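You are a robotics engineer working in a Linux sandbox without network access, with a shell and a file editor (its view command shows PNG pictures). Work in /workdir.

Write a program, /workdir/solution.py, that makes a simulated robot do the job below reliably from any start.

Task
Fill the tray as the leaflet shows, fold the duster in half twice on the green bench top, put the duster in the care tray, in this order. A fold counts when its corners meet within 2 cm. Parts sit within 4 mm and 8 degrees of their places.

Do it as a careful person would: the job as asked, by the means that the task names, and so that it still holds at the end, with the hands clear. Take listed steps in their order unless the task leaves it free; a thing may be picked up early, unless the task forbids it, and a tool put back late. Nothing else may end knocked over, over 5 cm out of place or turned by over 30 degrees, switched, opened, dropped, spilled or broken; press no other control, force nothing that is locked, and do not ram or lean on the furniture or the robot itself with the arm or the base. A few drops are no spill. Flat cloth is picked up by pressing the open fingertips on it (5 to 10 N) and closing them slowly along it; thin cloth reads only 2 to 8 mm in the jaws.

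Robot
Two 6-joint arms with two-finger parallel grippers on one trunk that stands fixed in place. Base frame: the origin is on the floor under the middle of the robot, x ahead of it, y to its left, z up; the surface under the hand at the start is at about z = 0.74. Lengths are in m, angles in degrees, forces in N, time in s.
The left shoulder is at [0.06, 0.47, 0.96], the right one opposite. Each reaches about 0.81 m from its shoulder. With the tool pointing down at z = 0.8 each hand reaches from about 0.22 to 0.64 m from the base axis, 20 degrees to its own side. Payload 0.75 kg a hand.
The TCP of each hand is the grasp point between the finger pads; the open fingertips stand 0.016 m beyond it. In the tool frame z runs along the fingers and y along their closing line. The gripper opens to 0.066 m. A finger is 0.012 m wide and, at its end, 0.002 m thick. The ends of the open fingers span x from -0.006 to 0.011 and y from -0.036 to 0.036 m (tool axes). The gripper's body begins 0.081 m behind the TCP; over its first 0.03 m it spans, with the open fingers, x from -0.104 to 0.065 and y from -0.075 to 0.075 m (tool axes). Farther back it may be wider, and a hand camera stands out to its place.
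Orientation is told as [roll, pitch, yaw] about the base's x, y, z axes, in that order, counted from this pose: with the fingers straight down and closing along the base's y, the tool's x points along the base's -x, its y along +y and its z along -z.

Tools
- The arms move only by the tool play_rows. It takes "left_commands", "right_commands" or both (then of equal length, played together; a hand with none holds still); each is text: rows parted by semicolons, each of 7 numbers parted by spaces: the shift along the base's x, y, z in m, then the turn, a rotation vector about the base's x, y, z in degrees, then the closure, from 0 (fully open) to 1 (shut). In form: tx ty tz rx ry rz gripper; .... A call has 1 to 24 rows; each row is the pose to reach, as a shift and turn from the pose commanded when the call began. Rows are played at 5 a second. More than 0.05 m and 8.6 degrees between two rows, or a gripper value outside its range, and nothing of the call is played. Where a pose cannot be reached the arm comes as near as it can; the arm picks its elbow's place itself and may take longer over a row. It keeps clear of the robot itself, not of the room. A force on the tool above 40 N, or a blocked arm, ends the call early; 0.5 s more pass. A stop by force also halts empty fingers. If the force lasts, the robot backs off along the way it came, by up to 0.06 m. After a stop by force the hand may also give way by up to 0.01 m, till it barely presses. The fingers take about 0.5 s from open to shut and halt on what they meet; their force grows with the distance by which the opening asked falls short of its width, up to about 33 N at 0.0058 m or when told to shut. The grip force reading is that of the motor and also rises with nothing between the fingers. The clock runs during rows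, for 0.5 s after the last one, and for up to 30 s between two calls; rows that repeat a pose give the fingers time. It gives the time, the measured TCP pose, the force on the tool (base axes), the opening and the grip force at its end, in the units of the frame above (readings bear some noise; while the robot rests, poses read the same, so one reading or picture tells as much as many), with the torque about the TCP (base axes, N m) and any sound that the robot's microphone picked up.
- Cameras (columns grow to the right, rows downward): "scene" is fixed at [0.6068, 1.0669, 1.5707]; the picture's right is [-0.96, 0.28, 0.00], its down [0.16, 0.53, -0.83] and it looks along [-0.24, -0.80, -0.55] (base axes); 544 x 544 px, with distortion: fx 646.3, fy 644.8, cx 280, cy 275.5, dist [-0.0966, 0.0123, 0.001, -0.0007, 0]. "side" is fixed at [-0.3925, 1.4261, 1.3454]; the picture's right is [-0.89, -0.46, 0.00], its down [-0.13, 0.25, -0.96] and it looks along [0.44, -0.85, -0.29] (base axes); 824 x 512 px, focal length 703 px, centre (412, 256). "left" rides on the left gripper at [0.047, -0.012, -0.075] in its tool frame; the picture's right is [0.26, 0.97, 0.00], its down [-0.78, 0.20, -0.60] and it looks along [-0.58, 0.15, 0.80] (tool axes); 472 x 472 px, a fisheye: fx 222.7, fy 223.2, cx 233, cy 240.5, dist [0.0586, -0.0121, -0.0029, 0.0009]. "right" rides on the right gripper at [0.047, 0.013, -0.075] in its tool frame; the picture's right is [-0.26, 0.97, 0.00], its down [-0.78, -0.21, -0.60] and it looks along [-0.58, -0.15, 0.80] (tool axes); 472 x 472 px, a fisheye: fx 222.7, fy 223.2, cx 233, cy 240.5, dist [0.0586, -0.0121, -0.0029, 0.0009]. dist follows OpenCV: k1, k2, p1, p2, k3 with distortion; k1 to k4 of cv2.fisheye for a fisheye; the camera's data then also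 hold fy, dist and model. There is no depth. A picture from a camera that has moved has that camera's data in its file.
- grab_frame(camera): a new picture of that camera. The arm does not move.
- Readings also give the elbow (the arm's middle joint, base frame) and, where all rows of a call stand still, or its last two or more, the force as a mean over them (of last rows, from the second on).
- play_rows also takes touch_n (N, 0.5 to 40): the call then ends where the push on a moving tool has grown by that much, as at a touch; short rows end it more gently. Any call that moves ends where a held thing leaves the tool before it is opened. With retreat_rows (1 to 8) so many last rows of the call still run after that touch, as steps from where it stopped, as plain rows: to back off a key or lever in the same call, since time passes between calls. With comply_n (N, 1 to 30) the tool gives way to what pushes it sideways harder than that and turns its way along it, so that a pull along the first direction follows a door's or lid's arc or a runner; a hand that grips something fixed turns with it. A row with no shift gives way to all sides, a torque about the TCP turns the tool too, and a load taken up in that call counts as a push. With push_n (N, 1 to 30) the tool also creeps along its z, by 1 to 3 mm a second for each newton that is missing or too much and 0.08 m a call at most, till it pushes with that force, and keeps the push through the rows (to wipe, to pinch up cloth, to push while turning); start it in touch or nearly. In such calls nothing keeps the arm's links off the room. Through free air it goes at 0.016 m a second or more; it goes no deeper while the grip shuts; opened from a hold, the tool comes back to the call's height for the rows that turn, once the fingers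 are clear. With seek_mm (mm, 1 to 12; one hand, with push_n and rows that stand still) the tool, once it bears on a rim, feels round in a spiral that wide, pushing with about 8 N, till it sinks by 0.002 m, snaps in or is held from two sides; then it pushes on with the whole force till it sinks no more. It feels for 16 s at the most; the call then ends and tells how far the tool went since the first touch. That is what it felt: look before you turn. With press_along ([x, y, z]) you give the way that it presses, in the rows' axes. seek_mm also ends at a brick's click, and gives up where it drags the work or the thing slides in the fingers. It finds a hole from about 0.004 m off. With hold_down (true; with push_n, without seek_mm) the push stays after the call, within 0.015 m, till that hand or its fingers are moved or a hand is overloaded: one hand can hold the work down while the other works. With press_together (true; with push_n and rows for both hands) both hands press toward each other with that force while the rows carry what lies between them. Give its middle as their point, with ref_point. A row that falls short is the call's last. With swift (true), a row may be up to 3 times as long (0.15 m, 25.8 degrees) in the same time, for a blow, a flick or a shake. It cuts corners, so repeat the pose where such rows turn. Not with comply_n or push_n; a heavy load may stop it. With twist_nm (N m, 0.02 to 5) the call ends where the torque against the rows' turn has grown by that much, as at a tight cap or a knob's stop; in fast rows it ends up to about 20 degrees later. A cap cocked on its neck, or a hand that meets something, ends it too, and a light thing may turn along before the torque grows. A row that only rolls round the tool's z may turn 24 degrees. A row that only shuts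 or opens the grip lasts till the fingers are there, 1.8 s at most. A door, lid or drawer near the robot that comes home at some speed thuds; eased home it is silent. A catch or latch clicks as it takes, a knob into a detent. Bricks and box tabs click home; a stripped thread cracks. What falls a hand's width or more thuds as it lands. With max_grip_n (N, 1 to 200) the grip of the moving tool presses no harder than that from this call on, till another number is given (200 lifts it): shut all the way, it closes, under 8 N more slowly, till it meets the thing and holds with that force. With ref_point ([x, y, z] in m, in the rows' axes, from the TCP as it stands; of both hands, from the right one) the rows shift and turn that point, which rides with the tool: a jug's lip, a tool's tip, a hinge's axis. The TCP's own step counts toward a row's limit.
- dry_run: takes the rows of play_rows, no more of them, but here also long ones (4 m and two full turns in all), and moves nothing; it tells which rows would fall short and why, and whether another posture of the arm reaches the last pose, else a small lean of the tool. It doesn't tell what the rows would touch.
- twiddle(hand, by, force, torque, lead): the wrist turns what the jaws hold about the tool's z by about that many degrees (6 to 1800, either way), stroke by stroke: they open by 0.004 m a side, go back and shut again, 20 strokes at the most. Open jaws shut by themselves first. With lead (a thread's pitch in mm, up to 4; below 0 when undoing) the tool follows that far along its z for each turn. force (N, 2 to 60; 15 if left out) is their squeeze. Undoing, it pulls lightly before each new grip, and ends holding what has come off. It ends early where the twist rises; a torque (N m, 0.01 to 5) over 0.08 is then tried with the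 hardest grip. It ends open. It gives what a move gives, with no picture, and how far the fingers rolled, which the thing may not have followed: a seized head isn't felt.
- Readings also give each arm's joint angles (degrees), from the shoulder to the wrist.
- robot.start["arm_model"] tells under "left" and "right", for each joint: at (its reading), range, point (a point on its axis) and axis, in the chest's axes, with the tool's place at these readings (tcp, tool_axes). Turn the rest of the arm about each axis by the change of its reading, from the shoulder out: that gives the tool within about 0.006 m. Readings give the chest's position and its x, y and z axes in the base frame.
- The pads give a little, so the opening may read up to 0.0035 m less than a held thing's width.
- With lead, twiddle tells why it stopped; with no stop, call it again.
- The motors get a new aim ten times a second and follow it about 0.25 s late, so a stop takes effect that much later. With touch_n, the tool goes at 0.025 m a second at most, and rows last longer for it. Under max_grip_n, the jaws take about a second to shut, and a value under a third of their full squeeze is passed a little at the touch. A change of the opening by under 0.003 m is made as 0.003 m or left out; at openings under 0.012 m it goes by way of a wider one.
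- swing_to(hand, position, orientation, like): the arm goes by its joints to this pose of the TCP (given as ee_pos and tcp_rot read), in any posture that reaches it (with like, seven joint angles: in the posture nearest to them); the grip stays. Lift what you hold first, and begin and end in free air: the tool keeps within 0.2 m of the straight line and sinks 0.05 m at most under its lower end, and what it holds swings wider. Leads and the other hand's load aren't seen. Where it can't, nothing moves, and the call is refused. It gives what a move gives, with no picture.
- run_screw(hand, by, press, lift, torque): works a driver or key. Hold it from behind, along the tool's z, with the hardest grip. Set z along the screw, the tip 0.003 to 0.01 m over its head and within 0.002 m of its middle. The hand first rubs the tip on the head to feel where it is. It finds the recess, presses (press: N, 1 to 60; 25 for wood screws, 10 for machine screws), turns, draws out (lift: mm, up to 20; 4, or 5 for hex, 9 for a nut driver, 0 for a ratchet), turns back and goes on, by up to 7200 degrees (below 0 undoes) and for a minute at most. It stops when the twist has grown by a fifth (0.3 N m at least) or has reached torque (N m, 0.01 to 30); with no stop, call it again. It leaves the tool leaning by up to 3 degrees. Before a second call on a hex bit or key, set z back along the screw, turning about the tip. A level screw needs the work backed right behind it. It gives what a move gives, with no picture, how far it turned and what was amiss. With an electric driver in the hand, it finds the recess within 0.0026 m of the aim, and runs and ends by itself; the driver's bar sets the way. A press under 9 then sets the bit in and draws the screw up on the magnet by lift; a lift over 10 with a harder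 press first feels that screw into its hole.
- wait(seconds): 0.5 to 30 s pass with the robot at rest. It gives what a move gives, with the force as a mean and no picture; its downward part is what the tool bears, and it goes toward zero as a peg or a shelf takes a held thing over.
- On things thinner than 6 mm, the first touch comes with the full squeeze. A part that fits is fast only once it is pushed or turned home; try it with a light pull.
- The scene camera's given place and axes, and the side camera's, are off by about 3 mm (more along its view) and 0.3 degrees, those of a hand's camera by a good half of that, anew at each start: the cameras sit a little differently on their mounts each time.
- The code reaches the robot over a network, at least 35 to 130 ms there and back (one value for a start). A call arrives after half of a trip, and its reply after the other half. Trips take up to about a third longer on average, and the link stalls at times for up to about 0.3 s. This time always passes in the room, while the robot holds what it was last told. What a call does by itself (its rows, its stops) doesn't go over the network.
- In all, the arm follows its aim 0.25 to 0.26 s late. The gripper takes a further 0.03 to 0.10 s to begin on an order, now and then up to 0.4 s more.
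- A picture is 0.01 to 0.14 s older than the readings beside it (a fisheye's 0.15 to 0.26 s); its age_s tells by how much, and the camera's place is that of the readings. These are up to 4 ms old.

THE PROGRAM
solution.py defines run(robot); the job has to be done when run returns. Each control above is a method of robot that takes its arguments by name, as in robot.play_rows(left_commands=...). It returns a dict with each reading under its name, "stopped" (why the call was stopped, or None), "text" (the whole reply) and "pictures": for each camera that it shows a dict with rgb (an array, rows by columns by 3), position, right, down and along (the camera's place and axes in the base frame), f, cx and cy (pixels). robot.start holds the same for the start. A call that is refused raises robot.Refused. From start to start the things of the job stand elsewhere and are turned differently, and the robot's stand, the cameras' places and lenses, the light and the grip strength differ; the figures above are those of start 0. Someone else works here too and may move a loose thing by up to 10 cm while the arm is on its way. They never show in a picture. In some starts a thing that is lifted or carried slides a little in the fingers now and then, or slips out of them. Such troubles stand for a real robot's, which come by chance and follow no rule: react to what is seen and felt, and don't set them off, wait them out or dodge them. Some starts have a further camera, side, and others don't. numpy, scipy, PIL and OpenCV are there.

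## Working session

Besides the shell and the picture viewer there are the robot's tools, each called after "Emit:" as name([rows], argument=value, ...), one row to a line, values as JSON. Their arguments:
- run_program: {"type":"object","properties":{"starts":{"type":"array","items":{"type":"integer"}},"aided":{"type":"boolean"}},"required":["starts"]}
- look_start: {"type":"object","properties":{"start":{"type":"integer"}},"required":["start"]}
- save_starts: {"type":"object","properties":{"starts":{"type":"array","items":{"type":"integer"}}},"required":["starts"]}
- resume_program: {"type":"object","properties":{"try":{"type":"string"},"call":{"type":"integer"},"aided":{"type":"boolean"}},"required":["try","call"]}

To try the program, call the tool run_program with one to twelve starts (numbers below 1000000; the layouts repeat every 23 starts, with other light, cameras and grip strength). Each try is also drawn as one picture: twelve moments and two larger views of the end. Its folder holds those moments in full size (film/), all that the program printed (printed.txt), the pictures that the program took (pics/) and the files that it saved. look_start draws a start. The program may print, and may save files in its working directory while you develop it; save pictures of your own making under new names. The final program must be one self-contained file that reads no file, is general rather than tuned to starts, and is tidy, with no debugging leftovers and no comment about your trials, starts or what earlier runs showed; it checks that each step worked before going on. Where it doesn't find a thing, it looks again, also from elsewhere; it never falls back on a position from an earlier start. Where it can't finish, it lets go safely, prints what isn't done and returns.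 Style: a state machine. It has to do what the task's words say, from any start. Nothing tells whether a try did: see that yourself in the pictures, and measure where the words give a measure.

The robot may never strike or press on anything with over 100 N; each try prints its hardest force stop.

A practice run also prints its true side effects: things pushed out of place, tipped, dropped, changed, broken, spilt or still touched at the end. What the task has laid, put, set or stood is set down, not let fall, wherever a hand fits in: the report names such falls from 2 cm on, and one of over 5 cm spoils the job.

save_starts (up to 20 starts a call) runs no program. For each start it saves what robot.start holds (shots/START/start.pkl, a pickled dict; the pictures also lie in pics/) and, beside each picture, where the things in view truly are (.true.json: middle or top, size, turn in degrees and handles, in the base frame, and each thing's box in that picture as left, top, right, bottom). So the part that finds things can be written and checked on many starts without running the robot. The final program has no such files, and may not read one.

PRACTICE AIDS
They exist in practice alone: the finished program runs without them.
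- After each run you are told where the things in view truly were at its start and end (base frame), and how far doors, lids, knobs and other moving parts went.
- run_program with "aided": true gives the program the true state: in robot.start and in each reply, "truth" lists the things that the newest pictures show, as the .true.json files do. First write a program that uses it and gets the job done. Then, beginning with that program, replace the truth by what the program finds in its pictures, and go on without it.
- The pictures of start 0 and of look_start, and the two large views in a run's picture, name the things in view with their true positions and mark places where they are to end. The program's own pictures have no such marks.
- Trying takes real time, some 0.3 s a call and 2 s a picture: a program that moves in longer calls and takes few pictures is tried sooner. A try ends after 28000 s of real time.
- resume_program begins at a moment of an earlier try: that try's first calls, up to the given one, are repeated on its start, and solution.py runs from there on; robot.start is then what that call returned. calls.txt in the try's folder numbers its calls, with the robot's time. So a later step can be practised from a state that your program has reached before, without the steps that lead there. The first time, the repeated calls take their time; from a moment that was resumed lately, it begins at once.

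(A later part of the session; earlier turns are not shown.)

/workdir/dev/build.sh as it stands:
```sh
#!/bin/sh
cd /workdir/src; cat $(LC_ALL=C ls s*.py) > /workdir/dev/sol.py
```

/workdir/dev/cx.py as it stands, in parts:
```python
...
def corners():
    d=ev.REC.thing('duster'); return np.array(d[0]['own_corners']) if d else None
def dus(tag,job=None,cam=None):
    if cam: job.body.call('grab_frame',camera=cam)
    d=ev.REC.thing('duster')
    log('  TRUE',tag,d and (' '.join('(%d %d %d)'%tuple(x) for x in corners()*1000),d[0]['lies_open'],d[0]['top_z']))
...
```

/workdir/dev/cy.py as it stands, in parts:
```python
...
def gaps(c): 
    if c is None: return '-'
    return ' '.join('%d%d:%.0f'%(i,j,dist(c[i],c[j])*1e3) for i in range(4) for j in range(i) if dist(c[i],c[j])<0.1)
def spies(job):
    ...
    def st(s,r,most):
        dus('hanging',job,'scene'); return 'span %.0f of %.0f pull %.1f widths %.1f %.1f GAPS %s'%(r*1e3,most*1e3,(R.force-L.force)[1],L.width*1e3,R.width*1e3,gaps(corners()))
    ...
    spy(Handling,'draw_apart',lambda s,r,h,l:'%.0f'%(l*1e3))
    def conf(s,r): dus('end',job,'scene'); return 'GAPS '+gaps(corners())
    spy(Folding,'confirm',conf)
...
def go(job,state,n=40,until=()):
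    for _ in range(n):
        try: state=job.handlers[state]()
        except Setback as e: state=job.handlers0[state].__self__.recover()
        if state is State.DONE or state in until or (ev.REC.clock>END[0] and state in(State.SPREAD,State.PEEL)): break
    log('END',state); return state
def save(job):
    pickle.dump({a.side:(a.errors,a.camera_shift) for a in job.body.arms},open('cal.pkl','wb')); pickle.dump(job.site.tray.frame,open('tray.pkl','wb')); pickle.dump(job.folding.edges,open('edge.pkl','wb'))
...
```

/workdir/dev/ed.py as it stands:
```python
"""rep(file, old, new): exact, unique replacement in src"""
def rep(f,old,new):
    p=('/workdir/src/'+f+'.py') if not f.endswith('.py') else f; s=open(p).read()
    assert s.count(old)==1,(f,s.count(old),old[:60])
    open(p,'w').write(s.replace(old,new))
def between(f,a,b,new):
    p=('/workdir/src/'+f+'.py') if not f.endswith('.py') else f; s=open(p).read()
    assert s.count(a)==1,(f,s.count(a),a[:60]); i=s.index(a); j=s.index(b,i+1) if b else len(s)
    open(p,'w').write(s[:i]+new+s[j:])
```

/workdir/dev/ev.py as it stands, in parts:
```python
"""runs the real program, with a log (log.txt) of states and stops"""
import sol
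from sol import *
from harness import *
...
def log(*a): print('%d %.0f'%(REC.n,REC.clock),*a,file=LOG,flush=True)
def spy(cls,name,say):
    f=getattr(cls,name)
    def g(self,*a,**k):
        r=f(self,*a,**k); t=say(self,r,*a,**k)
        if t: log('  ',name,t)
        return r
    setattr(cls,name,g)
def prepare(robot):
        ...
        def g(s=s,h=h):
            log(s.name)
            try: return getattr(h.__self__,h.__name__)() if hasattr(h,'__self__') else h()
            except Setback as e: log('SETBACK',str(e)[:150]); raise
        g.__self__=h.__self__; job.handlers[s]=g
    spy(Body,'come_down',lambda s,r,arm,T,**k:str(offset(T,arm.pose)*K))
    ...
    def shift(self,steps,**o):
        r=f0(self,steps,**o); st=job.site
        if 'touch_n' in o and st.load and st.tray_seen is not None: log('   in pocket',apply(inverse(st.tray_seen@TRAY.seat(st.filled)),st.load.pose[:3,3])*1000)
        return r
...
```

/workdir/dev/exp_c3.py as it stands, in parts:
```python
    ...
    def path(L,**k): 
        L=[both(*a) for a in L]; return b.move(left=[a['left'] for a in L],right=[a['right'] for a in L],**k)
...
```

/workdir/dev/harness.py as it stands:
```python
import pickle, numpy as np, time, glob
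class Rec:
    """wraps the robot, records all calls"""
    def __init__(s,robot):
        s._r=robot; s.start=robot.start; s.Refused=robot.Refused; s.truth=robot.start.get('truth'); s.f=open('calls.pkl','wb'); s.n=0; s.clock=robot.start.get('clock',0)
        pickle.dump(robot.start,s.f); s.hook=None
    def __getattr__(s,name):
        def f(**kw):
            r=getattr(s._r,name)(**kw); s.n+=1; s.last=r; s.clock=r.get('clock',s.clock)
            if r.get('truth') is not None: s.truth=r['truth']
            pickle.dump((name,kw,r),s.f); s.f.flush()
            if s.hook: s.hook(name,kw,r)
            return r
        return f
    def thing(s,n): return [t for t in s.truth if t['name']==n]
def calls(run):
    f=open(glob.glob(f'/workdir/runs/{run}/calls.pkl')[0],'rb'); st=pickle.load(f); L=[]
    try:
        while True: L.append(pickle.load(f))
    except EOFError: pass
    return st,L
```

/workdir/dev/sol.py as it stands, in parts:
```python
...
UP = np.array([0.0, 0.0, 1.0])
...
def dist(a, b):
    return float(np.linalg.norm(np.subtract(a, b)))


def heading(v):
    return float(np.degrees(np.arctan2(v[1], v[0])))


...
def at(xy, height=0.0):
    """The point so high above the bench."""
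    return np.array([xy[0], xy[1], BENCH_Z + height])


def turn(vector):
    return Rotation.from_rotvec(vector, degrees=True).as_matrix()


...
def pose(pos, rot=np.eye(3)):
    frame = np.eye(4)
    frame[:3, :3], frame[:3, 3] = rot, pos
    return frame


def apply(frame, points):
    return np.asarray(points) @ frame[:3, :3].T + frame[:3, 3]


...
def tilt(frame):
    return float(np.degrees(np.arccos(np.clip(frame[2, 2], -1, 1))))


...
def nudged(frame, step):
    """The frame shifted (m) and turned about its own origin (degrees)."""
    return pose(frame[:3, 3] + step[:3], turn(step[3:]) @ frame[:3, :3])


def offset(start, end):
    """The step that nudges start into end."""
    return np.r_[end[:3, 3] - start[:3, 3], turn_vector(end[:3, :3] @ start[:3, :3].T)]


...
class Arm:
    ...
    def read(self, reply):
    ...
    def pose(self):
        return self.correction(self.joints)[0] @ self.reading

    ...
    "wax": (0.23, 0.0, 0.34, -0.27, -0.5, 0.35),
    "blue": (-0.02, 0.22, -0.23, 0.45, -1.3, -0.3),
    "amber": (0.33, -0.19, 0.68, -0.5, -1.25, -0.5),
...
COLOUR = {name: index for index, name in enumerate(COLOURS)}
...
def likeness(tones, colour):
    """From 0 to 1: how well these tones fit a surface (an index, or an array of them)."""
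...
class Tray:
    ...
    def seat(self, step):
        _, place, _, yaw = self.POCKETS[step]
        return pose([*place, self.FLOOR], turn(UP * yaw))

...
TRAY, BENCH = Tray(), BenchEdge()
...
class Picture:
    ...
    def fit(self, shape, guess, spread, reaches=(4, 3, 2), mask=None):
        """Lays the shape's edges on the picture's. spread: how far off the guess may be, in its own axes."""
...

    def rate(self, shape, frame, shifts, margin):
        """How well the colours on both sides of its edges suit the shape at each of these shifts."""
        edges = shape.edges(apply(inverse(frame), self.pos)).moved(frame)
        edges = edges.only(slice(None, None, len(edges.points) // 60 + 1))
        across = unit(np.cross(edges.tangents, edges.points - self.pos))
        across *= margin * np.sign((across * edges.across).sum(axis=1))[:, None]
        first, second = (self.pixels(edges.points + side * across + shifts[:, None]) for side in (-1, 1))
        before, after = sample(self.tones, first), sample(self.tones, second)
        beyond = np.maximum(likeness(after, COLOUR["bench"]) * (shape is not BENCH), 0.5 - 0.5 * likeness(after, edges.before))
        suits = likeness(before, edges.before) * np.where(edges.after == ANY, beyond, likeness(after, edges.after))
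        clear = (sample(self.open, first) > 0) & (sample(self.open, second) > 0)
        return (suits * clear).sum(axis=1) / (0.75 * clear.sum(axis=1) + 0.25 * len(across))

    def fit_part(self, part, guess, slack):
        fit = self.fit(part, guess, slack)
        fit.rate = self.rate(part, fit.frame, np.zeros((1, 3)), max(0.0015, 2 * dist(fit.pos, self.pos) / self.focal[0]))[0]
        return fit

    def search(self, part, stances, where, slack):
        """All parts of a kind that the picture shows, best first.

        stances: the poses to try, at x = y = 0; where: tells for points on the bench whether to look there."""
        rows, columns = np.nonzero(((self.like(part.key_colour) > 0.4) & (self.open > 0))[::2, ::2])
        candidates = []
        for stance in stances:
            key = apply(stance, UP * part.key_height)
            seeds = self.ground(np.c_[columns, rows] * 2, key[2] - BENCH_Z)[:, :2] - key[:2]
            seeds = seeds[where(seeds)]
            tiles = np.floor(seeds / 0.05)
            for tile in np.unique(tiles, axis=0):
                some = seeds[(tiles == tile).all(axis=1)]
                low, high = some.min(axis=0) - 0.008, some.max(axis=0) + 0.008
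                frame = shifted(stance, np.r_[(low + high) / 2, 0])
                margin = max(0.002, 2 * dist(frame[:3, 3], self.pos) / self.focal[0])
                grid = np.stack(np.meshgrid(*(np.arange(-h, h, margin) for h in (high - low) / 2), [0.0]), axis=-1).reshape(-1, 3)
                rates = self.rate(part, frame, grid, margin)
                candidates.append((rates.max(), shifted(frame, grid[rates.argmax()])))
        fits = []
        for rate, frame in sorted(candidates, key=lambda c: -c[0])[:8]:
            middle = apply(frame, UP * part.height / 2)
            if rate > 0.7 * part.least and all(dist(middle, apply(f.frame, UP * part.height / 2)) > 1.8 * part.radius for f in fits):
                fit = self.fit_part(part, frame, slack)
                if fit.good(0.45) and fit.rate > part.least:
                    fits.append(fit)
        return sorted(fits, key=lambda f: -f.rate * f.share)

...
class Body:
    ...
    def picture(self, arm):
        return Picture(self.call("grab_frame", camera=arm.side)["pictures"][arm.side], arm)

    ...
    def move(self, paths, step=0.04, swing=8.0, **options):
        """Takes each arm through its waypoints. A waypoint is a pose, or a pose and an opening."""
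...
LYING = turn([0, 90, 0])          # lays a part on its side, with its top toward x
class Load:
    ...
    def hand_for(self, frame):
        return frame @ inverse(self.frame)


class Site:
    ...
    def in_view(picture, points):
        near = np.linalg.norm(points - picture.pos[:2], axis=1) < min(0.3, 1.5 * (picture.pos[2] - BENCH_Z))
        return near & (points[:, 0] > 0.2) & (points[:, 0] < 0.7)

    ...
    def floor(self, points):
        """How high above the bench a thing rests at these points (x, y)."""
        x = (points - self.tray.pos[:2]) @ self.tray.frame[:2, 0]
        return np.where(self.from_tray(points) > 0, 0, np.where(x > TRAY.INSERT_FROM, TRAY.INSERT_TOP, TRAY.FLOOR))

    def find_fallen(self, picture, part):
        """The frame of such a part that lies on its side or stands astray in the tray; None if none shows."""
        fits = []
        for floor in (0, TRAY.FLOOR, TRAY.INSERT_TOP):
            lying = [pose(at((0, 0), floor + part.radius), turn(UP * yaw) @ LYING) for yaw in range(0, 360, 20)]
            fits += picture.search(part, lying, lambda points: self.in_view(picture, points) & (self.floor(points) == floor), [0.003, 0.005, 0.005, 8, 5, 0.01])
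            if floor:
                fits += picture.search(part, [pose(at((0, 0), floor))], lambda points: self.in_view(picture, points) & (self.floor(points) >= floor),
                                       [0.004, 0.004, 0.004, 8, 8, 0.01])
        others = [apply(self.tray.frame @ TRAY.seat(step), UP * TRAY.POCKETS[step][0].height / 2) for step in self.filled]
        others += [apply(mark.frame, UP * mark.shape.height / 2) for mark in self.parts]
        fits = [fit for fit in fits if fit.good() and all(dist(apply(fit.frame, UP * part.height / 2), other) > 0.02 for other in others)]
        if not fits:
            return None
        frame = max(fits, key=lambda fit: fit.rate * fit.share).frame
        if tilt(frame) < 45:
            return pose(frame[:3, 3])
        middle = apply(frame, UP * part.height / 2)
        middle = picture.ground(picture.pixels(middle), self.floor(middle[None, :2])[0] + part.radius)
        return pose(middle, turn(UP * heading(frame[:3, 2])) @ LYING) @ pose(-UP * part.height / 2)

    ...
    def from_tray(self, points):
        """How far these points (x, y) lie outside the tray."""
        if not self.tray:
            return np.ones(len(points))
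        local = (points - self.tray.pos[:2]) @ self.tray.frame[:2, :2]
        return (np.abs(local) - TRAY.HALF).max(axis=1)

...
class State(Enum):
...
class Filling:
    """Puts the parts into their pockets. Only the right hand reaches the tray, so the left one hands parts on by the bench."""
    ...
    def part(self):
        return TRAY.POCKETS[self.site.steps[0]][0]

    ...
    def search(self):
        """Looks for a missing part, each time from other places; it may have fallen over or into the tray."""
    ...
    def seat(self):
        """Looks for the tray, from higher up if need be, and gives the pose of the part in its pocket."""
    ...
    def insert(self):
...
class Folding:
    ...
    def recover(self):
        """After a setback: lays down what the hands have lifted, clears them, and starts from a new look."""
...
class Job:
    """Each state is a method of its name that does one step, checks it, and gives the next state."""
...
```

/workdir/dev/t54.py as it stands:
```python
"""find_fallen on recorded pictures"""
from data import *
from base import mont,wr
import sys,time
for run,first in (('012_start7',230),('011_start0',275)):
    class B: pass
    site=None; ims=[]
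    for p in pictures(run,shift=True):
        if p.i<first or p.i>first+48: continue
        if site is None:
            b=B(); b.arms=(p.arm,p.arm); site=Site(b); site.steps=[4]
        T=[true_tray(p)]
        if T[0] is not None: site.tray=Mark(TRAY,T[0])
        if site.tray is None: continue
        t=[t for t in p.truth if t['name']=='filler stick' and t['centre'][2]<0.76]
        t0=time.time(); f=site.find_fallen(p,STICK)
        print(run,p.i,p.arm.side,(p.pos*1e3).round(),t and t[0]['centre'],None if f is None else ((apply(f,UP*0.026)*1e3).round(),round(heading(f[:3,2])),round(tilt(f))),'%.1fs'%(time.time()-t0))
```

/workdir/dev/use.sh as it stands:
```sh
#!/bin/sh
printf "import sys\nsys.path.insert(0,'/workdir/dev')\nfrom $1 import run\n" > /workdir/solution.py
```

```bash
cd /workdir/dev; cat > p87.py <<'E'
from ed import *
rep('s1b_shapes','"blue": (-0.02, 0.22, -0.23, 0.45, -1.3, -0.3)','"blue": (-0.02, 0.22, -0.23, 0.45, -1.3, -0.1)')
rep('s2_body','def rate(self, shape, frame, shifts, margin):','def rate(self, shape, frame, shifts, margin, ground="bench"):')
rep('s2_body','likeness(after, COLOUR["bench"]) * (shape is not BENCH)','likeness(after, COLOUR[ground]) * (shape is not BENCH)')
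rep('s2_body','def fit_part(self, part, guess, slack):','def fit_part(self, part, guess, slack, ground="bench"):')
rep('s2_body','max(0.0015, 2 * dist(fit.pos, self.pos) / self.focal[0]))[0]','max(0.0015, 2 * dist(fit.pos, self.pos) / self.focal[0]), ground)[0]')
rep('s2_body','def search(self, part, stances, where, slack):','def search(self, part, stances, where, slack, ground="bench"):')
rep('s2_body','rates = self.rate(part, frame, grid, margin)','rates = self.rate(part, frame, grid, margin, ground)')
rep('s2_body','fit = self.fit_part(part, frame, slack)','fit = self.fit_part(part, frame, slack, ground)')
between('s3_site','        for floor in (0, TRAY.FLOOR, TRAY.INSERT_TOP):','        others = [apply(self.tray.frame @ TRAY.seat(step), UP','''        for floor, ground in ((0, "bench"), (TRAY.FLOOR, "wood"), (TRAY.INSERT_TOP, "black")):
            def where(points):
                return self.in_view(picture, points) & (self.floor(points) == floor)

            lying = [pose(at((0, 0), floor + part.radius), turn(UP * yaw) @ LYING) for yaw in range(0, 360, 20)]
            fits += picture.search(part, lying, where, [0.003, 0.005, 0.005, 8, 5, 0.01], ground)
            if floor:
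                standing = [pose(at((0, 0), height)) for height in {floor, TRAY.FLOOR}]
                fits += picture.search(part, standing, where, [0.004, 0.004, 0.004, 8, 8, 0.01], ground)
''')
E
python p87.py; sh build.sh; python t54.py
```

```text
012_start7 231 left [ 263.  396. 1030.] [0.361, 0.222, 0.748] None 0.0s
012_start7 233 left [ 432.  387. 1015.] [0.361, 0.222, 0.748] None 0.1s
012_start7 235 left [ 446.  253. 1034.] [0.361, 0.222, 0.748] (array([356., 220., 748.]), -38, 90) 0.2s
012_start7 237 left [259. 204. 998.] [0.361, 0.222, 0.748] (array([357., 226., 748.]), -36, 90) 0.2s
012_start7 239 left [ 293.   90. 1026.] [0.361, 0.222, 0.748] (array([356., 227., 748.]), -35, 90) 0.2s
012_start7 241 left [ 358.   31. 1020.] [0.361, 0.222, 0.748] None 0.0s
012_start7 244 right [ 332.  -34. 1025.] [0.361, 0.222, 0.748] (array([360., 231., 748.]), -31, 90) 0.1s
012_start7 246 right [ 265. -194. 1007.] [0.361, 0.222, 0.748] None 0.1s
012_start7 248 right [ 381. -278. 1070.] [0.361, 0.222, 0.748] None 0.1s
012_start7 250 right [ 338. -495. 1069.] [0.361, 0.222, 0.748] None 0.1s
012_start7 253 left [ 278.  456. 1059.] [0.361, 0.222, 0.748] (array([363., 215., 748.]), -38, 90) 0.2s
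012_start7 256 left [ 299.  446. 1028.] [0.361, 0.222, 0.748] (array([364., 216., 748.]), -38, 90) 0.2s
012_start7 258 left [ 500.  430. 1009.] [0.361, 0.222, 0.748] None 0.1s
012_start7 260 left [ 460.  300. 1036.] [0.361, 0.222, 0.748] (array([359., 221., 748.]), -50, 90) 0.1s
012_start7 262 left [314. 256. 999.] [0.361, 0.222, 0.748] (array([358., 223., 748.]), -36, 90) 0.2s
012_start7 264 left [ 304.  148. 1026.] [0.361, 0.222, 0.748] (array([355., 225., 748.]), -36, 90) 0.2s
012_start7 266 left [ 388.   62. 1020.] [0.361, 0.222, 0.748] (array([354., 224., 748.]), -32, 90) 0.2s
012_start7 269 right [ 381.  -12. 1027.] [0.361, 0.222, 0.748] (array([359., 233., 748.]), -38, 90) 0.1s
012_start7 271 right [ 326. -141. 1000.] [0.361, 0.222, 0.748] None 0.0s
012_start7 273 right [ 417. -235. 1072.] [0.361, 0.222, 0.748] None 0.0s
012_start7 275 right [ 352. -441. 1069.] [0.361, 0.222, 0.748] None 0.0s
012_start7 278 left [ 280.  457. 1060.] [0.361, 0.222, 0.748] (array([363., 215., 748.]), -38, 90) 0.2s
011_start0 277 left [ 265.  392. 1019.] [0.471, -0.46, 0.752] None 0.2s
011_start0 279 left [ 439.  383. 1003.] [0.471, -0.46, 0.752] None 0.2s
011_start0 281 left [ 446.  245. 1027.] [0.471, -0.46, 0.752] None 0.0s
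011_start0 283 left [263. 198. 992.] [0.471, -0.46, 0.752] None 0.0s
011_start0 285 left [ 289.   81. 1020.] [0.471, -0.46, 0.752] None 0.0s
011_start0 287 left [ 360.   21. 1018.] [0.471, -0.46, 0.752] None 0.0s
011_start0 290 right [ 331.  -33. 1027.] [0.471, -0.46, 0.752] None 0.0s
011_start0 292 right [ 267. -194. 1005.] [0.471, -0.46, 0.752] (array([ 470., -460.,  752.]), -9, 90) 0.1s
011_start0 294 right [ 384. -278. 1070.] [0.471, -0.46, 0.752] (array([ 457., -459.,  752.]), 175, 90) 0.3s
011_start0 296 right [ 338. -495. 1064.] [0.471, -0.46, 0.752] (array([ 472., -460.,  752.]), -6, 90) 0.2s
011_start0 299 right [ 338. -495. 1064.] [0.471, -0.46, 0.752] (array([ 472., -460.,  752.]), -6, 90) 0.2s
011_start0 302 left [ 305.  442. 1022.] [0.471, -0.46, 0.752] None 0.2s
011_start0 304 left [ 508.  430. 1003.] [0.471, -0.46, 0.752] None 0.1s
011_start0 306 left [ 462.  294. 1028.] [0.471, -0.46, 0.752] None 0.1s
011_start0 308 left [320. 253. 990.] [0.471, -0.46, 0.752] None 0.0s
011_start0 310 left [ 307.  141. 1021.] [0.471, -0.46, 0.752] None 0.1s
011_start0 312 left [ 394.   53. 1017.] [0.471, -0.46, 0.752] None 0.1s
011_start0 315 right [ 381.  -10. 1025.] [0.471, -0.46, 0.752] None 0.1s
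011_start0 317 right [ 326. -137. 1001.] [0.471, -0.46, 0.752] None 0.0s
011_start0 319 right [ 419. -233. 1071.] [0.471, -0.46, 0.752] (array([ 471., -459.,  752.]), -2, 90) 0.2s
011_start0 321 right [ 355. -438. 1068.] [0.471, -0.46, 0.752] (array([ 471., -460.,  752.]), -5, 90) 0.6s
```

```bash
cd /workdir/dev; cat > p88.py <<'E'
from ed import *
rep('ev.py',"TRAY.seat(st.filled)","TRAY.seat(st.steps[0])")
rep('ev.py',"""            except Setback as e: log('SETBACK',str(e)[:150]); raise""","""            except Setback as e: log('SETBACK',str(e)[:150]); raise
            except Exception as e: log('CRASH',traceback.format_exc()); raise""")
rep('ev.py',"import sol\n","import sol, traceback\n")
rep('cy.py',"except Setback as e: state=job.handlers0[state].__self__.recover()","except Setback as e: state=State.REGROUP if hasattr(job.filling,state.name.lower()) else State.RECOVER")
rep('cy.py',"    def conf(s,r): dus('end',job,'scene'); return 'GAPS '+gaps(corners())","    spy(Outline,'gape',lambda s,r,fa:'%.1f'%(r*1e3))\n    def conf(s,r): dus('end',job,'scene'); return '%s GAPS '%r.name+gaps(corners())")
E
python p88.py; cat > e36.py <<'E'
"""the whole job with a log; on odd starts parts are dropped on purpose"""
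from cy import *
N=int(os.path.basename(os.getcwd()).split('start')[1])
def drops(job,plan):
    c0=Filling.carry; count={}
    def carry(s,frames,**o):
        load=s.site.load; step=s.site.steps[0]; near=s.site.from_tray(frames[-1][None,:2,3])[0]<0
        for d in plan:
            if d[0]==step and (d[1]=='tray')==near and dist(frames[-1][:2,3],load.pose[:2,3])>0.04:
                plan.remove(d); log('DROP',d)
                a=load.arm; end=load.hand_for(frames[-1]); start=load.hand_for(frames[0]) if len(frames)>1 else a.pose
                mid=nudged(start,offset(start,end)*d[2]); w=load.width+0.012
                s.body.move({a:[start,mid,(nudged(mid,offset(start,end)*0.02),w),(end,w),(end,0)]},step=0.03,rest=3)
                break
        return c0(s,frames,**o)
    Filling.carry=carry
def run(robot):
    job=prepare(robot); spies(job)
    spy(Site,'find_fallen',lambda s,r,p,part:r is not None and '%s heading %.0f tilt %.0f'%(apply(r,UP*part.height/2)*1e3,heading(r[:3,2]),tilt(r)))
    spy(Filling,'seize',lambda s,r,g,f,w,c:'%s yaw %.0f lean %.0f width %.1f'%(s.arm.side,heading(g[:3,1])-90,180-tilt(g),s.arm.width*1e3))
    spy(Filling,'free_spot',lambda s,r:'%s tilt %.0f'%(r[:3,3]*1e3,tilt(r)))
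    spy(Filling,'inspect',lambda s,r:save(job))
    plans={1:[(3,'bench',0.5)],3:[(3,'tray',0.9),(4,'bench',0.3)],5:[(1,'bench',0.5)],7:[(1,'tray',0.8),(4,'tray',0.7)],9:[(0,'tray',0.8),(2,'tray',0.9),(4,'bench',0.6)],11:[(3,'bench',0.2),(4,'tray',0.95)]}
    drops(job,plans.get(N%12,[]))
    Job.PATIENCE=float(open('/workdir/dev/patience').read()); job.run(); log('END',job.site.filled,time.process_time())
E
echo 1000 > patience; sh use.sh e36; cd /tmp; python -c "
import sys; sys.path.insert(0,'/workdir/dev'); import os; os.makedirs('/tmp/0_start1',exist_ok=True); os.chdir('/tmp/0_start1'); import e36"
```

```text
(no output)
```

Emit:
run_program(starts=[24,25,26,27,28,29,30,31,32,33,34,35], aided=true)

```text
start 24: the program ran to its end; ended at 1045 s after 582 calls; force stops 0; side effects: none; picture: runs/084_start24/film.png
truly, at the start (base frame, m): wax tin middle [0.414, 0.282, 0.755], turned -114.0 degrees; oil bottle middle [0.363, 0.443, 0.782], turned -55.0 degrees; cork sanding block middle [0.503, 0.485, 0.757], turned -30.0 degrees; filler stick middle [0.333, 0.108, 0.766], turned -157.0 degrees; filler stick middle [0.389, 0.151, 0.766], turned -7.0 degrees; duster middle [0.577, 0.214, 0.761], its own corners [[0.538, 0.324, 0.742], [0.554, 0.225, 0.741], [0.692, 0.144, 0.742], [0.52, 0.237, 0.756]], 20% lying open; green bench top top [0.658, 0.0, 0.74], turned -90.0 degrees; care tray top [0.441, -0.325, 0.744], turned -90.0 degrees
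truly, at the end (base frame, m): wax tin middle [0.585, -0.253, 0.759], turned 115.0 degrees; oil bottle middle [0.583, -0.313, 0.786], turned -171.0 degrees; cork sanding block middle [0.585, -0.37, 0.761], turned -160.0 degrees; filler stick middle [0.602, -0.418, 0.77], turned 109.0 degrees; filler stick middle [0.565, -0.418, 0.77], turned -80.0 degrees; duster middle [0.404, -0.002, 0.743], its own corners [[0.282, 0.142, 0.741], [0.534, 0.114, 0.741], [0.526, -0.158, 0.749], [0.276, -0.108, 0.733]], 87% lying open; green bench top top [0.658, 0.0, 0.74], turned -90.0 degrees; care tray top [0.438, -0.328, 0.744], turned -90.0 degrees; care tray middle [0.475, -0.328, 0.755], turned -90.0 degrees
Not done: the duster is not folded twice; the duster is not in the tray.

start 25: the program ran to its end; ended at 1016 s after 630 calls; force stops 0; side effects: none; picture: runs/084_start25/film.png
truly, at the start (base frame, m): wax tin middle [0.373, 0.181, 0.755], turned -125.0 degrees; oil bottle middle [0.438, 0.374, 0.782], turned 150.0 degrees; cork sanding block middle [0.313, 0.087, 0.757], turned -139.0 degrees; filler stick middle [0.493, 0.36, 0.766], turned 43.0 degrees; filler stick middle [0.366, 0.28, 0.766], turned -172.0 degrees; duster middle [0.561, 0.244, 0.756], its own corners [[0.537, 0.363, 0.743], [0.53, 0.267, 0.744], [0.646, 0.152, 0.741], [0.54, 0.263, 0.787]], 20% lying open; green bench top top [0.608, -0.05, 0.74], turned -90.0 degrees; care tray top [0.391, -0.375, 0.744], turned -90.0 degrees; care tray middle [0.428, -0.375, 0.755], turned -90.0 degrees
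truly, at the end (base frame, m): wax tin middle [0.536, -0.301, 0.759], turned 144.0 degrees; oil bottle middle [0.538, -0.36, 0.786], turned 40.0 degrees; cork sanding block middle [0.537, -0.417, 0.761], turned -146.0 degrees; filler stick middle [0.519, -0.465, 0.77], turned -64.0 degrees; filler stick middle [0.556, -0.465, 0.77], turned 79.0 degrees; duster middle [0.356, -0.001, 0.742], its own corners [[0.289, -0.146, 0.749], [0.286, 0.146, 0.741], [0.288, 0.148, 0.741], [0.291, -0.142, 0.748]], 49% lying open; green bench top top [0.608, -0.05, 0.74], turned -90.0 degrees; care tray top [0.391, -0.375, 0.744], turned -90.0 degrees; care tray middle [0.428, -0.375, 0.755], turned -90.0 degrees
relay: the filler stick slipped out of the fingers
relay: left hand out of reach, approached as far as the arm can: row 13 (row 13: the arm can't take that po
relay: left hand out of reach, approached as far as the arm can: row 1 (row 1: the arm can't take that pose
relay: left hand out of reach, approached as far as the arm can: row 1 (row 1: the arm can't take that pose
relay: left hand out of reach, approached as far as the arm can: row 1 (row 1: the arm can't take that pose
relay: left hand out of reach, approached as far as the arm can: row 1 (row 1: the arm can't take that pose
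relay: left hand out of reach, approached as far as the arm can: row 1 (row 1: the arm can't take that pose
relay: left hand out of reach, approached as far as the arm can: row 1 (row 1: the arm can't take that pose
relay: left hand out of reach, approached as far as the arm can: row 1 (row 1: the arm can't take that pose
relay: left hand out of reach, approached as far as the arm can: row 1 (row 1: the arm can't take that pose
choose: left hand out of reach, approached as far as the arm can: row 3 (row 3: the arm can't take that pose
relay: stopped in row 14 (left hand): the held thing left the tool; the commanded pose is now the measured 
Not done: the duster is not folded twice; the duster is not in the tray.

start 26: the program ran to its end; ended at 1032 s after 625 calls; force stops 0; side effects: none; picture: runs/084_start26/film.png
truly, at the start (base frame, m): wax tin middle [0.296, 0.396, 0.755], turned 66.0 degrees; oil bottle middle [0.49, 0.391, 0.782], turned -102.0 degrees; cork sanding block middle [0.368, 0.136, 0.757], turned -20.0 degrees; filler stick middle [0.406, 0.19, 0.766], turned 169.0 degrees; filler stick middle [0.396, 0.076, 0.766], turned 174.0 degrees; duster middle [0.544, 0.205, 0.757], its own corners [[0.521, 0.317, 0.741], [0.547, 0.227, 0.74], [0.617, 0.09, 0.741], [0.493, 0.219, 0.773]], 20% lying open; green bench top top [0.608, -0.05, 0.74], turned -90.0 degrees; care tray top [0.391, -0.375, 0.744], turned -90.0 degrees; care tray middle [0.428, -0.375, 0.755], turned -90.0 degrees
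truly, at the end (base frame, m): wax tin middle [0.536, -0.301, 0.759], turned -89.0 degrees; oil bottle middle [0.537, -0.36, 0.786], turned 144.0 degrees; cork sanding block middle [0.538, -0.416, 0.761], turned 36.0 degrees; filler stick middle [0.519, -0.466, 0.77], turned 87.0 degrees; filler stick middle [0.557, -0.466, 0.77], turned 102.0 degrees; duster middle [0.464, 0.008, 0.744], its own corners [[0.464, -0.196, 0.746], [0.327, 0.042, 0.741], [0.511, 0.137, 0.742], [0.374, 0.011, 0.745]], 51% lying open; green bench top top [0.608, -0.05, 0.74], turned -90.0 degrees; care tray top [0.391, -0.375, 0.744], turned -90.0 degrees; care tray middle [0.428, -0.375, 0.755], turned -90.0 degrees
drag: the fingers missed the duster
hang: left hand out of reach, approached as far as the arm can: row 4 (row 4: the arm would meet the robot
Not done: the duster is not folded twice; the duster is not in the tray.

start 27: the program ran to its end; ended at 1033 s after 637 calls; force stops 0; side effects: none; picture: runs/084_start27/film.png
truly, at the start (base frame, m): wax tin middle [0.386, 0.322, 0.755], turned -41.0 degrees; oil bottle middle [0.387, 0.011, 0.782], turned 104.0 degrees; cork sanding block middle [0.316, 0.17, 0.757], turned -63.0 degrees; filler stick middle [0.449, 0.451, 0.766], turned 147.0 degrees; filler stick middle [0.272, 0.304, 0.766], turned 88.0 degrees; duster middle [0.539, 0.231, 0.758], its own corners [[0.529, 0.348, 0.741], [0.541, 0.251, 0.74], [0.626, 0.129, 0.741], [0.491, 0.247, 0.762]], 20% lying open; green bench top top [0.608, -0.05, 0.74], turned -90.0 degrees; care tray top [0.391, -0.375, 0.744], turned -90.0 degrees
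truly, at the end (base frame, m): wax tin middle [0.538, -0.299, 0.759], turned 143.0 degrees; oil bottle middle [0.539, -0.358, 0.786], turned 41.0 degrees; cork sanding block middle [0.54, -0.414, 0.761], turned -44.0 degrees; filler stick middle [0.521, -0.462, 0.77], turned 29.0 degrees; filler stick middle [0.558, -0.463, 0.77], turned -3.0 degrees; duster middle [0.405, 0.005, 0.742], its own corners [[0.544, 0.088, 0.742], [0.545, 0.09, 0.741], [0.25, 0.055, 0.741], [0.25, 0.049, 0.744]], 50% lying open; green bench top top [0.608, -0.05, 0.74], turned -90.0 degrees; care tray top [0.393, -0.373, 0.744], turned -90.0 degrees; care tray middle [0.43, -0.373, 0.755], turned -90.0 degrees
pick: stopped in row 4 (right hand): the held thing left the tool; the commanded pose is now the measured 
insert: stopped in row 7 (right hand): the held thing left the tool; the commanded pose is now the measured 
insert: stopped in row 19 (right hand): the held thing left the tool; the commanded pose is now the measured
insert: the filler stick slipped out of the fingers
relay: the filler stick slipped out of the fingers
Not done: the duster is not folded twice; the duster is not in the tray.

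start 28: the program ran to its end; ended at 1012 s after 594 calls; force stops 0; side effects: none; picture: runs/084_start28/film.png
truly, at the start (base frame, m): wax tin middle [0.328, 0.086, 0.755], turned -137.0 degrees; oil bottle middle [0.344, 0.163, 0.782], turned -65.0 degrees; cork sanding block middle [0.467, 0.436, 0.757], turned -168.0 degrees; filler stick middle [0.378, 0.436, 0.766], turned -162.0 degrees; filler stick middle [0.29, 0.248, 0.766], turned 22.0 degrees; duster middle [0.551, 0.197, 0.758], its own corners [[0.481, 0.305, 0.747], [0.525, 0.213, 0.741], [0.676, 0.129, 0.741], [0.496, 0.192, 0.764]], 21% lying open; green bench top top [0.608, -0.05, 0.74], turned -90.0 degrees; care tray top [0.391, -0.375, 0.744], turned -90.0 degrees
truly, at the end (base frame, m): wax tin middle [0.535, -0.3, 0.759], turned 37.0 degrees; oil bottle middle [0.536, -0.359, 0.786], turned -131.0 degrees; cork sanding block middle [0.535, -0.416, 0.761], turned 121.0 degrees; filler stick middle [0.517, -0.463, 0.77], turned 78.0 degrees; filler stick middle [0.554, -0.463, 0.77], turned -60.0 degrees; duster middle [0.431, 0.028, 0.742], its own corners [[0.311, 0.19, 0.741], [0.526, 0.144, 0.747], [0.525, -0.131, 0.741], [0.273, -0.103, 0.741]], 85% lying open; green bench top top [0.608, -0.05, 0.74], turned -90.0 degrees; care tray top [0.39, -0.374, 0.744], turned -90.0 degrees; care tray middle [0.427, -0.374, 0.755], turned -90.0 degrees
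Not done: the duster is not folded twice; the duster is not in the tray.

start 29: the program ran to its end; ended at 1051 s after 644 calls; force stops 0; side effects: none; picture: runs/084_start29/film.png
truly, at the start (base frame, m): wax tin middle [0.418, 0.379, 0.755], turned -168.0 degrees; oil bottle middle [0.373, 0.233, 0.782], turned -178.0 degrees; cork sanding block middle [0.435, 0.025, 0.757], turned -112.0 degrees; filler stick middle [0.338, 0.161, 0.766], turned 67.0 degrees; filler stick middle [0.353, 0.395, 0.766], turned 33.0 degrees; duster middle [0.563, 0.244, 0.76], its own corners [[0.524, 0.363, 0.741], [0.524, 0.259, 0.746], [0.654, 0.139, 0.741], [0.562, 0.267, 0.788]], 19% lying open; green bench top top [0.608, -0.05, 0.74], turned -90.0 degrees; care tray top [0.391, -0.375, 0.744], turned -90.0 degrees
truly, at the end (base frame, m): wax tin middle [0.542, -0.303, 0.759], turned 38.0 degrees; oil bottle middle [0.542, -0.363, 0.786], turned 134.0 degrees; cork sanding block middle [0.54, -0.419, 0.761], turned -136.0 degrees; filler stick middle [0.561, -0.468, 0.77], turned 8.0 degrees; filler stick middle [0.522, -0.467, 0.77], turned -79.0 degrees; duster middle [0.352, 0.004, 0.743], its own corners [[0.286, 0.151, 0.741], [0.285, -0.142, 0.741], [0.285, -0.146, 0.742], [0.284, 0.15, 0.744]], 49% lying open; green bench top top [0.608, -0.05, 0.74], turned -90.0 degrees; care tray top [0.395, -0.378, 0.744], turned -90.0 degrees; care tray middle [0.432, -0.378, 0.755], turned -90.0 degrees
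relay: the oil bottle slipped out of the fingers
choose: left hand out of reach, approached as far as the arm can: row 3 (row 3: the arm can't take that pose
Not done: the duster is not folded twice; the duster is not in the tray.

start 30: the program ran to its end; ended at 1064 s after 641 calls; force stops 0; side effects: none; picture: runs/084_start30/film.png
truly, at the start (base frame, m): wax tin middle [0.321, 0.379, 0.755], turned -40.0 degrees; oil bottle middle [0.317, 0.475, 0.782], turned -38.0 degrees; cork sanding block middle [0.346, 0.302, 0.757], turned 180.0 degrees; filler stick middle [0.378, 0.506, 0.766], turned -61.0 degrees; filler stick middle [0.585, 0.406, 0.766], turned 0.0 degrees; duster middle [0.524, 0.259, 0.76], its own corners [[0.491, 0.359, 0.741], [0.506, 0.265, 0.741], [0.615, 0.162, 0.741], [0.488, 0.264, 0.786]], 20% lying open; green bench top top [0.608, 0.05, 0.74], turned -90.0 degrees; care tray top [0.391, -0.275, 0.744], turned -90.0 degrees; care tray middle [0.428, -0.275, 0.755], turned -90.0 degrees
truly, at the end (base frame, m): wax tin middle [0.538, -0.201, 0.759], turned 157.0 degrees; oil bottle middle [0.54, -0.262, 0.786], turned -162.0 degrees; cork sanding block middle [0.538, -0.318, 0.761], turned 130.0 degrees; filler stick middle [0.521, -0.367, 0.77], turned 168.0 degrees; filler stick middle [0.558, -0.367, 0.77], turned -65.0 degrees; duster middle [0.479, 0.024, 0.745], its own corners [[0.337, 0.063, 0.741], [0.515, 0.223, 0.75], [0.474, -0.034, 0.741], [0.47, -0.127, 0.75]], 51% lying open; green bench top top [0.608, 0.05, 0.74], turned -90.0 degrees; care tray top [0.393, -0.277, 0.744], turned -90.0 degrees; care tray middle [0.43, -0.277, 0.755], turned -90.0 degrees
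drag: the fingers missed the duster
Not done: the duster is not folded twice; the duster is not in the tray.

start 31: the program ran to its end; ended at 708 s after 442 calls; force stops 0; side effects: none; picture: runs/084_start31/film.png
truly, at the start (base frame, m): wax tin middle [0.311, 0.105, 0.755], turned 176.0 degrees; oil bottle middle [0.317, 0.309, 0.782], turned 171.0 degrees; cork sanding block middle [0.535, 0.404, 0.757], turned 59.0 degrees; filler stick middle [0.416, 0.418, 0.766], turned -156.0 degrees; filler stick middle [0.309, 0.226, 0.766], turned 70.0 degrees; duster middle [0.547, 0.244, 0.758], its own corners [[0.522, 0.369, 0.744], [0.528, 0.26, 0.741], [0.632, 0.158, 0.741], [0.54, 0.262, 0.786]], 20% lying open; green bench top top [0.608, -0.05, 0.74], turned -90.0 degrees; care tray top [0.391, -0.375, 0.744], turned -90.0 degrees; leaflet middle [0.721, -0.164, 0.873], turned -86.0 degrees; care tray middle [0.428, -0.375, 0.755], turned -90.0 degrees
truly, at the end (base frame, m): wax tin middle [0.537, -0.301, 0.759], turned 59.0 degrees; oil bottle middle [0.472, -0.299, 0.773], turned 98.0 degrees; cork sanding block middle [0.535, 0.404, 0.757], turned 59.0 degrees; filler stick middle [0.416, 0.418, 0.766], turned -156.0 degrees; filler stick middle [0.309, 0.226, 0.766], turned 70.0 degrees; duster middle [0.547, 0.244, 0.758], its own corners [[0.522, 0.369, 0.744], [0.528, 0.26, 0.741], [0.632, 0.158, 0.741], [0.54, 0.262, 0.786]], 20% lying open; green bench top top [0.608, -0.05, 0.74], turned -90.0 degrees; care tray top [0.39, -0.376, 0.744], turned -90.0 degrees; care tray middle [0.427, -0.376, 0.755], turned -90.0 degrees
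insert: the oil bottle slipped out of the fingers
search: the oil bottle was not found
search: the oil bottle was not found
search: the oil bottle was not found
search: the oil bottle was not found
search: the oil bottle was not found
search: the oil bottle was not found
search: the oil bottle was not found
search: the oil bottle was not found
search: the oil bottle was not found
search: the oil bottle was not found
search: the oil bottle was not found
Not done: the oil bottle is not in its pocket; the cork block is not in its pocket; the filler stick is not in its pocket; the filler stick is not in its pocket; the duster is not folded twice; the duster is not in the tray.

start 32: the program ran to its end; ended at 1013 s after 621 calls; force stops 0; side effects: none; picture: runs/084_start32/film.png
truly, at the start (base frame, m): wax tin middle [0.381, 0.256, 0.755], turned 148.0 degrees; oil bottle middle [0.391, 0.086, 0.782], turned 21.0 degrees; cork sanding block middle [0.298, 0.06, 0.757], turned 57.0 degrees; filler stick middle [0.42, -0.165, 0.766], turned -79.0 degrees; filler stick middle [0.332, 0.17, 0.766], turned 156.0 degrees; duster middle [0.497, -0.047, 0.757], its own corners [[0.455, 0.065, 0.741], [0.479, -0.041, 0.741], [0.611, -0.125, 0.741], [0.416, -0.08, 0.741]], 27% lying open; green bench top top [0.608, -0.25, 0.74], turned -90.0 degrees; care tray top [0.391, -0.575, 0.744], turned -90.0 degrees; care tray middle [0.428, -0.575, 0.755], turned -90.0 degrees
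truly, at the end (base frame, m): wax tin middle [0.537, -0.5, 0.759], turned 16.0 degrees; oil bottle middle [0.537, -0.562, 0.786], turned -27.0 degrees; cork sanding block middle [0.537, -0.618, 0.761], turned 34.0 degrees; filler stick middle [0.556, -0.666, 0.77], turned -120.0 degrees; filler stick middle [0.519, -0.666, 0.77], turned 78.0 degrees; duster middle [0.398, 0.014, 0.741], its own corners [[0.257, 0.164, 0.741], [0.258, -0.12, 0.742], [0.54, -0.137, 0.741], [0.548, 0.155, 0.741]], 97% lying open; green bench top top [0.608, -0.25, 0.74], turned -90.0 degrees; care tray top [0.391, -0.575, 0.744], turned -90.0 degrees; care tray middle [0.428, -0.575, 0.755], turned -90.0 degrees; leaflet middle [0.725, -0.482, 0.873], turned -99.0 degrees
insert: stopped in row 5 (right hand): the held thing left the tool; the commanded pose is now the measured 
Not done: the duster is not folded twice; the duster is not in the tray.

start 33: the program ran to its end; ended at 550 s after 323 calls; force stops 0; side effects: none; picture: runs/084_start33/film.png
truly, at the start (base frame, m): wax tin middle [0.371, 0.091, 0.755], turned -61.0 degrees; oil bottle middle [0.335, 0.246, 0.782], turned -76.0 degrees; cork sanding block middle [0.303, -0.046, 0.757], turned 8.0 degrees; filler stick middle [0.286, 0.073, 0.766], turned -95.0 degrees; filler stick middle [0.372, -0.122, 0.766], turned 59.0 degrees; duster middle [0.511, 0.062, 0.759], its own corners [[0.486, 0.175, 0.741], [0.495, 0.079, 0.741], [0.598, -0.04, 0.741], [0.467, 0.081, 0.766]], 19% lying open; green bench top top [0.608, -0.25, 0.74], turned -90.0 degrees; care tray top [0.391, -0.575, 0.744], turned -90.0 degrees; care tray middle [0.428, -0.575, 0.755], turned -90.0 degrees;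 leaflet middle [0.775, -0.27, 0.873], turned -82.0 degrees
truly, at the end (base frame, m): wax tin middle [0.54, -0.502, 0.759], turned 59.0 degrees; oil bottle middle [0.54, -0.562, 0.786], turned -147.0 degrees; cork sanding block middle [0.538, -0.617, 0.761], turned 146.0 degrees; filler stick middle [0.268, -0.167, 0.748], turned -59.0 degrees; filler stick middle [0.559, -0.666, 0.77], turned 11.0 degrees; duster middle [0.511, 0.062, 0.759], its own corners [[0.486, 0.175, 0.741], [0.495, 0.079, 0.741], [0.598, -0.04, 0.741], [0.467, 0.081, 0.766]], 19% lying open; green bench top top [0.608, -0.25, 0.74], turned -90.0 degrees; care tray top [0.393, -0.576, 0.744], turned -90.0 degrees
truly, parts that move: sample box lid flap turns from 90 (shut) to 0 (open) degrees: 0 at the start, 0 to 0 on the way, 0 at the end
insert: the wax tin slipped out of the fingers
insert: the cork block slipped out of the fingers
search: the cork block was not found
relay: the filler stick slipped out of the fingers
relay: right hand out of reach, approached as far as the arm can: row 15 (row 15: the arm can't take that p
relay: right hand out of reach, approached as far as the arm can: row 1 (row 1: the arm can't take that pos
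relay: right hand out of reach, approached as far as the arm can: row 1 (row 1: the arm can't take that pos
relay: right hand out of reach, approached as far as the arm can: row 1 (row 1: the arm can't take that pos
relay: right hand out of reach, approached as far as the arm can: row 1 (row 1: the arm can't take that pos
relay: right hand out of reach, approached as far as the arm can: row 1 (row 1: the arm can't take that pos
relay: right hand out of reach, approached as far as the arm can: row 7 (row 7: joint 6 at its end (1 is at
relay: right hand out of reach, approached as far as the arm can: row 2 (row 2: joint 6 at its end (1 is at
relay: right hand out of reach, approached as far as the arm can: row 2 (row 2: joint 6 at its end (1 is at
relay: right hand out of reach, approached as far as the arm can: row 2 (row 2: joint 6 at its end (1 is at
relay: right hand out of reach, approached as far as the arm can: row 2 (row 2: joint 6 at its end (1 is at
finish: right hand out of reach, approached as far as the arm can: row 2 (row 2: joint 6 at its end (1 is at
finish: right hand out of reach, approached as far as the arm can: row 5 (row 5: the arm can't take that pos
Not done: the filler stick is not in its pocket; the duster is not folded twice; the duster is not in the tray.

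start 34: the program ran to its end; ended at 1040 s after 642 calls; force stops 0; side effects: none; picture: runs/084_start34/film.png
truly, at the start (base frame, m): wax tin middle [0.286, 0.379, 0.755], turned 20.0 degrees; oil bottle middle [0.382, 0.167, 0.782], turned -2.0 degrees; cork sanding block middle [0.287, 0.26, 0.757], turned 61.0 degrees; filler stick middle [0.498, 0.384, 0.766], turned 94.0 degrees; filler stick middle [0.243, 0.165, 0.766], turned -51.0 degrees; duster middle [0.533, 0.21, 0.759], its own corners [[0.492, 0.323, 0.741], [0.494, 0.214, 0.746], [0.65, 0.129, 0.741], [0.475, 0.22, 0.76]], 20% lying open; green bench top top [0.608, -0.05, 0.74], turned -90.0 degrees; care tray top [0.391, -0.375, 0.744], turned -90.0 degrees
truly, at the end (base frame, m): wax tin middle [0.534, -0.303, 0.759], turned -128.0 degrees; oil bottle middle [0.535, -0.364, 0.786], turned -83.0 degrees; cork sanding block middle [0.532, -0.421, 0.761], turned 32.0 degrees; filler stick middle [0.514, -0.469, 0.77], turned -17.0 degrees; filler stick middle [0.553, -0.469, 0.77], turned -93.0 degrees; duster middle [0.356, 0.002, 0.742], its own corners [[0.291, -0.145, 0.745], [0.288, -0.146, 0.741], [0.284, 0.15, 0.745], [0.289, 0.143, 0.755]], 52% lying open; green bench top top [0.608, -0.05, 0.74], turned -90.0 degrees; care tray top [0.388, -0.378, 0.744], turned -90.0 degrees; care tray middle [0.425, -0.378, 0.755], turned -90.0 degrees
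hang: right hand out of reach, approached as far as the arm can: row 4 (row 4: the arm would meet the robo
hang: right hand out of reach, approached as far as the arm can: row 3 (row 3: the arm would meet the robo
hang: right hand out of reach, approached as far as the arm can: row 3 (row 3: the arm would meet the robo
hang: right hand out of reach, approached as far as the arm can: row 3 (row 3: the arm would meet the robo
hang: right hand out of reach, approached as far as the arm can: row 3 (row 3: the arm would meet the robo
Not done: the duster is not folded twice; the duster is not in the tray.

start 35: the program ran to its end; ended at 1043 s after 687 calls; force stops 0; side effects: none; picture: runs/084_start35/film.png
truly, at the start (base frame, m): wax tin middle [0.403, 0.401, 0.755], turned 11.0 degrees; oil bottle middle [0.42, 0.073, 0.782], turned 129.0 degrees; cork sanding block middle [0.39, 0.154, 0.757], turned -96.0 degrees; filler stick middle [0.329, -0.009, 0.766], turned -48.0 degrees; filler stick middle [0.29, 0.257, 0.766], turned -122.0 degrees; duster middle [0.545, 0.223, 0.759], its own corners [[0.529, 0.342, 0.741], [0.517, 0.245, 0.741], [0.643, 0.135, 0.741], [0.479, 0.232, 0.769]], 22% lying open; green bench top top [0.608, -0.05, 0.74], turned -90.0 degrees; care tray top [0.391, -0.375, 0.744], turned -90.0 degrees
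truly, at the end (base frame, m): wax tin middle [0.541, -0.301, 0.759], turned -90.0 degrees; oil bottle middle [0.542, -0.36, 0.786], turned 49.0 degrees; cork sanding block middle [0.541, -0.416, 0.761], turned -85.0 degrees; filler stick middle [0.561, -0.466, 0.77], turned -102.0 degrees; filler stick middle [0.523, -0.464, 0.77], turned 169.0 degrees; duster middle [0.373, 0.065, 0.75], its own corners [[0.287, 0.152, 0.743], [0.44, -0.045, 0.741], [0.404, -0.077, 0.741], [0.337, 0.064, 0.74]], 32% lying open; green bench top top [0.608, -0.05, 0.74], turned -90.0 degrees; care tray top [0.396, -0.374, 0.744], turned -90.0 degrees; care tray middle [0.433, -0.374, 0.755], turned -90.0 degrees
insert: the filler stick did not go into its pocket
insert: the filler stick slipped out of the fingers
relay: right hand out of reach, approached as far as the arm can: row 15 (row 15: the arm can't take that p
peel: the fingers missed the duster
drag: the fingers missed the duster
Not done: the duster is not folded twice; the duster is not in the tray.
```

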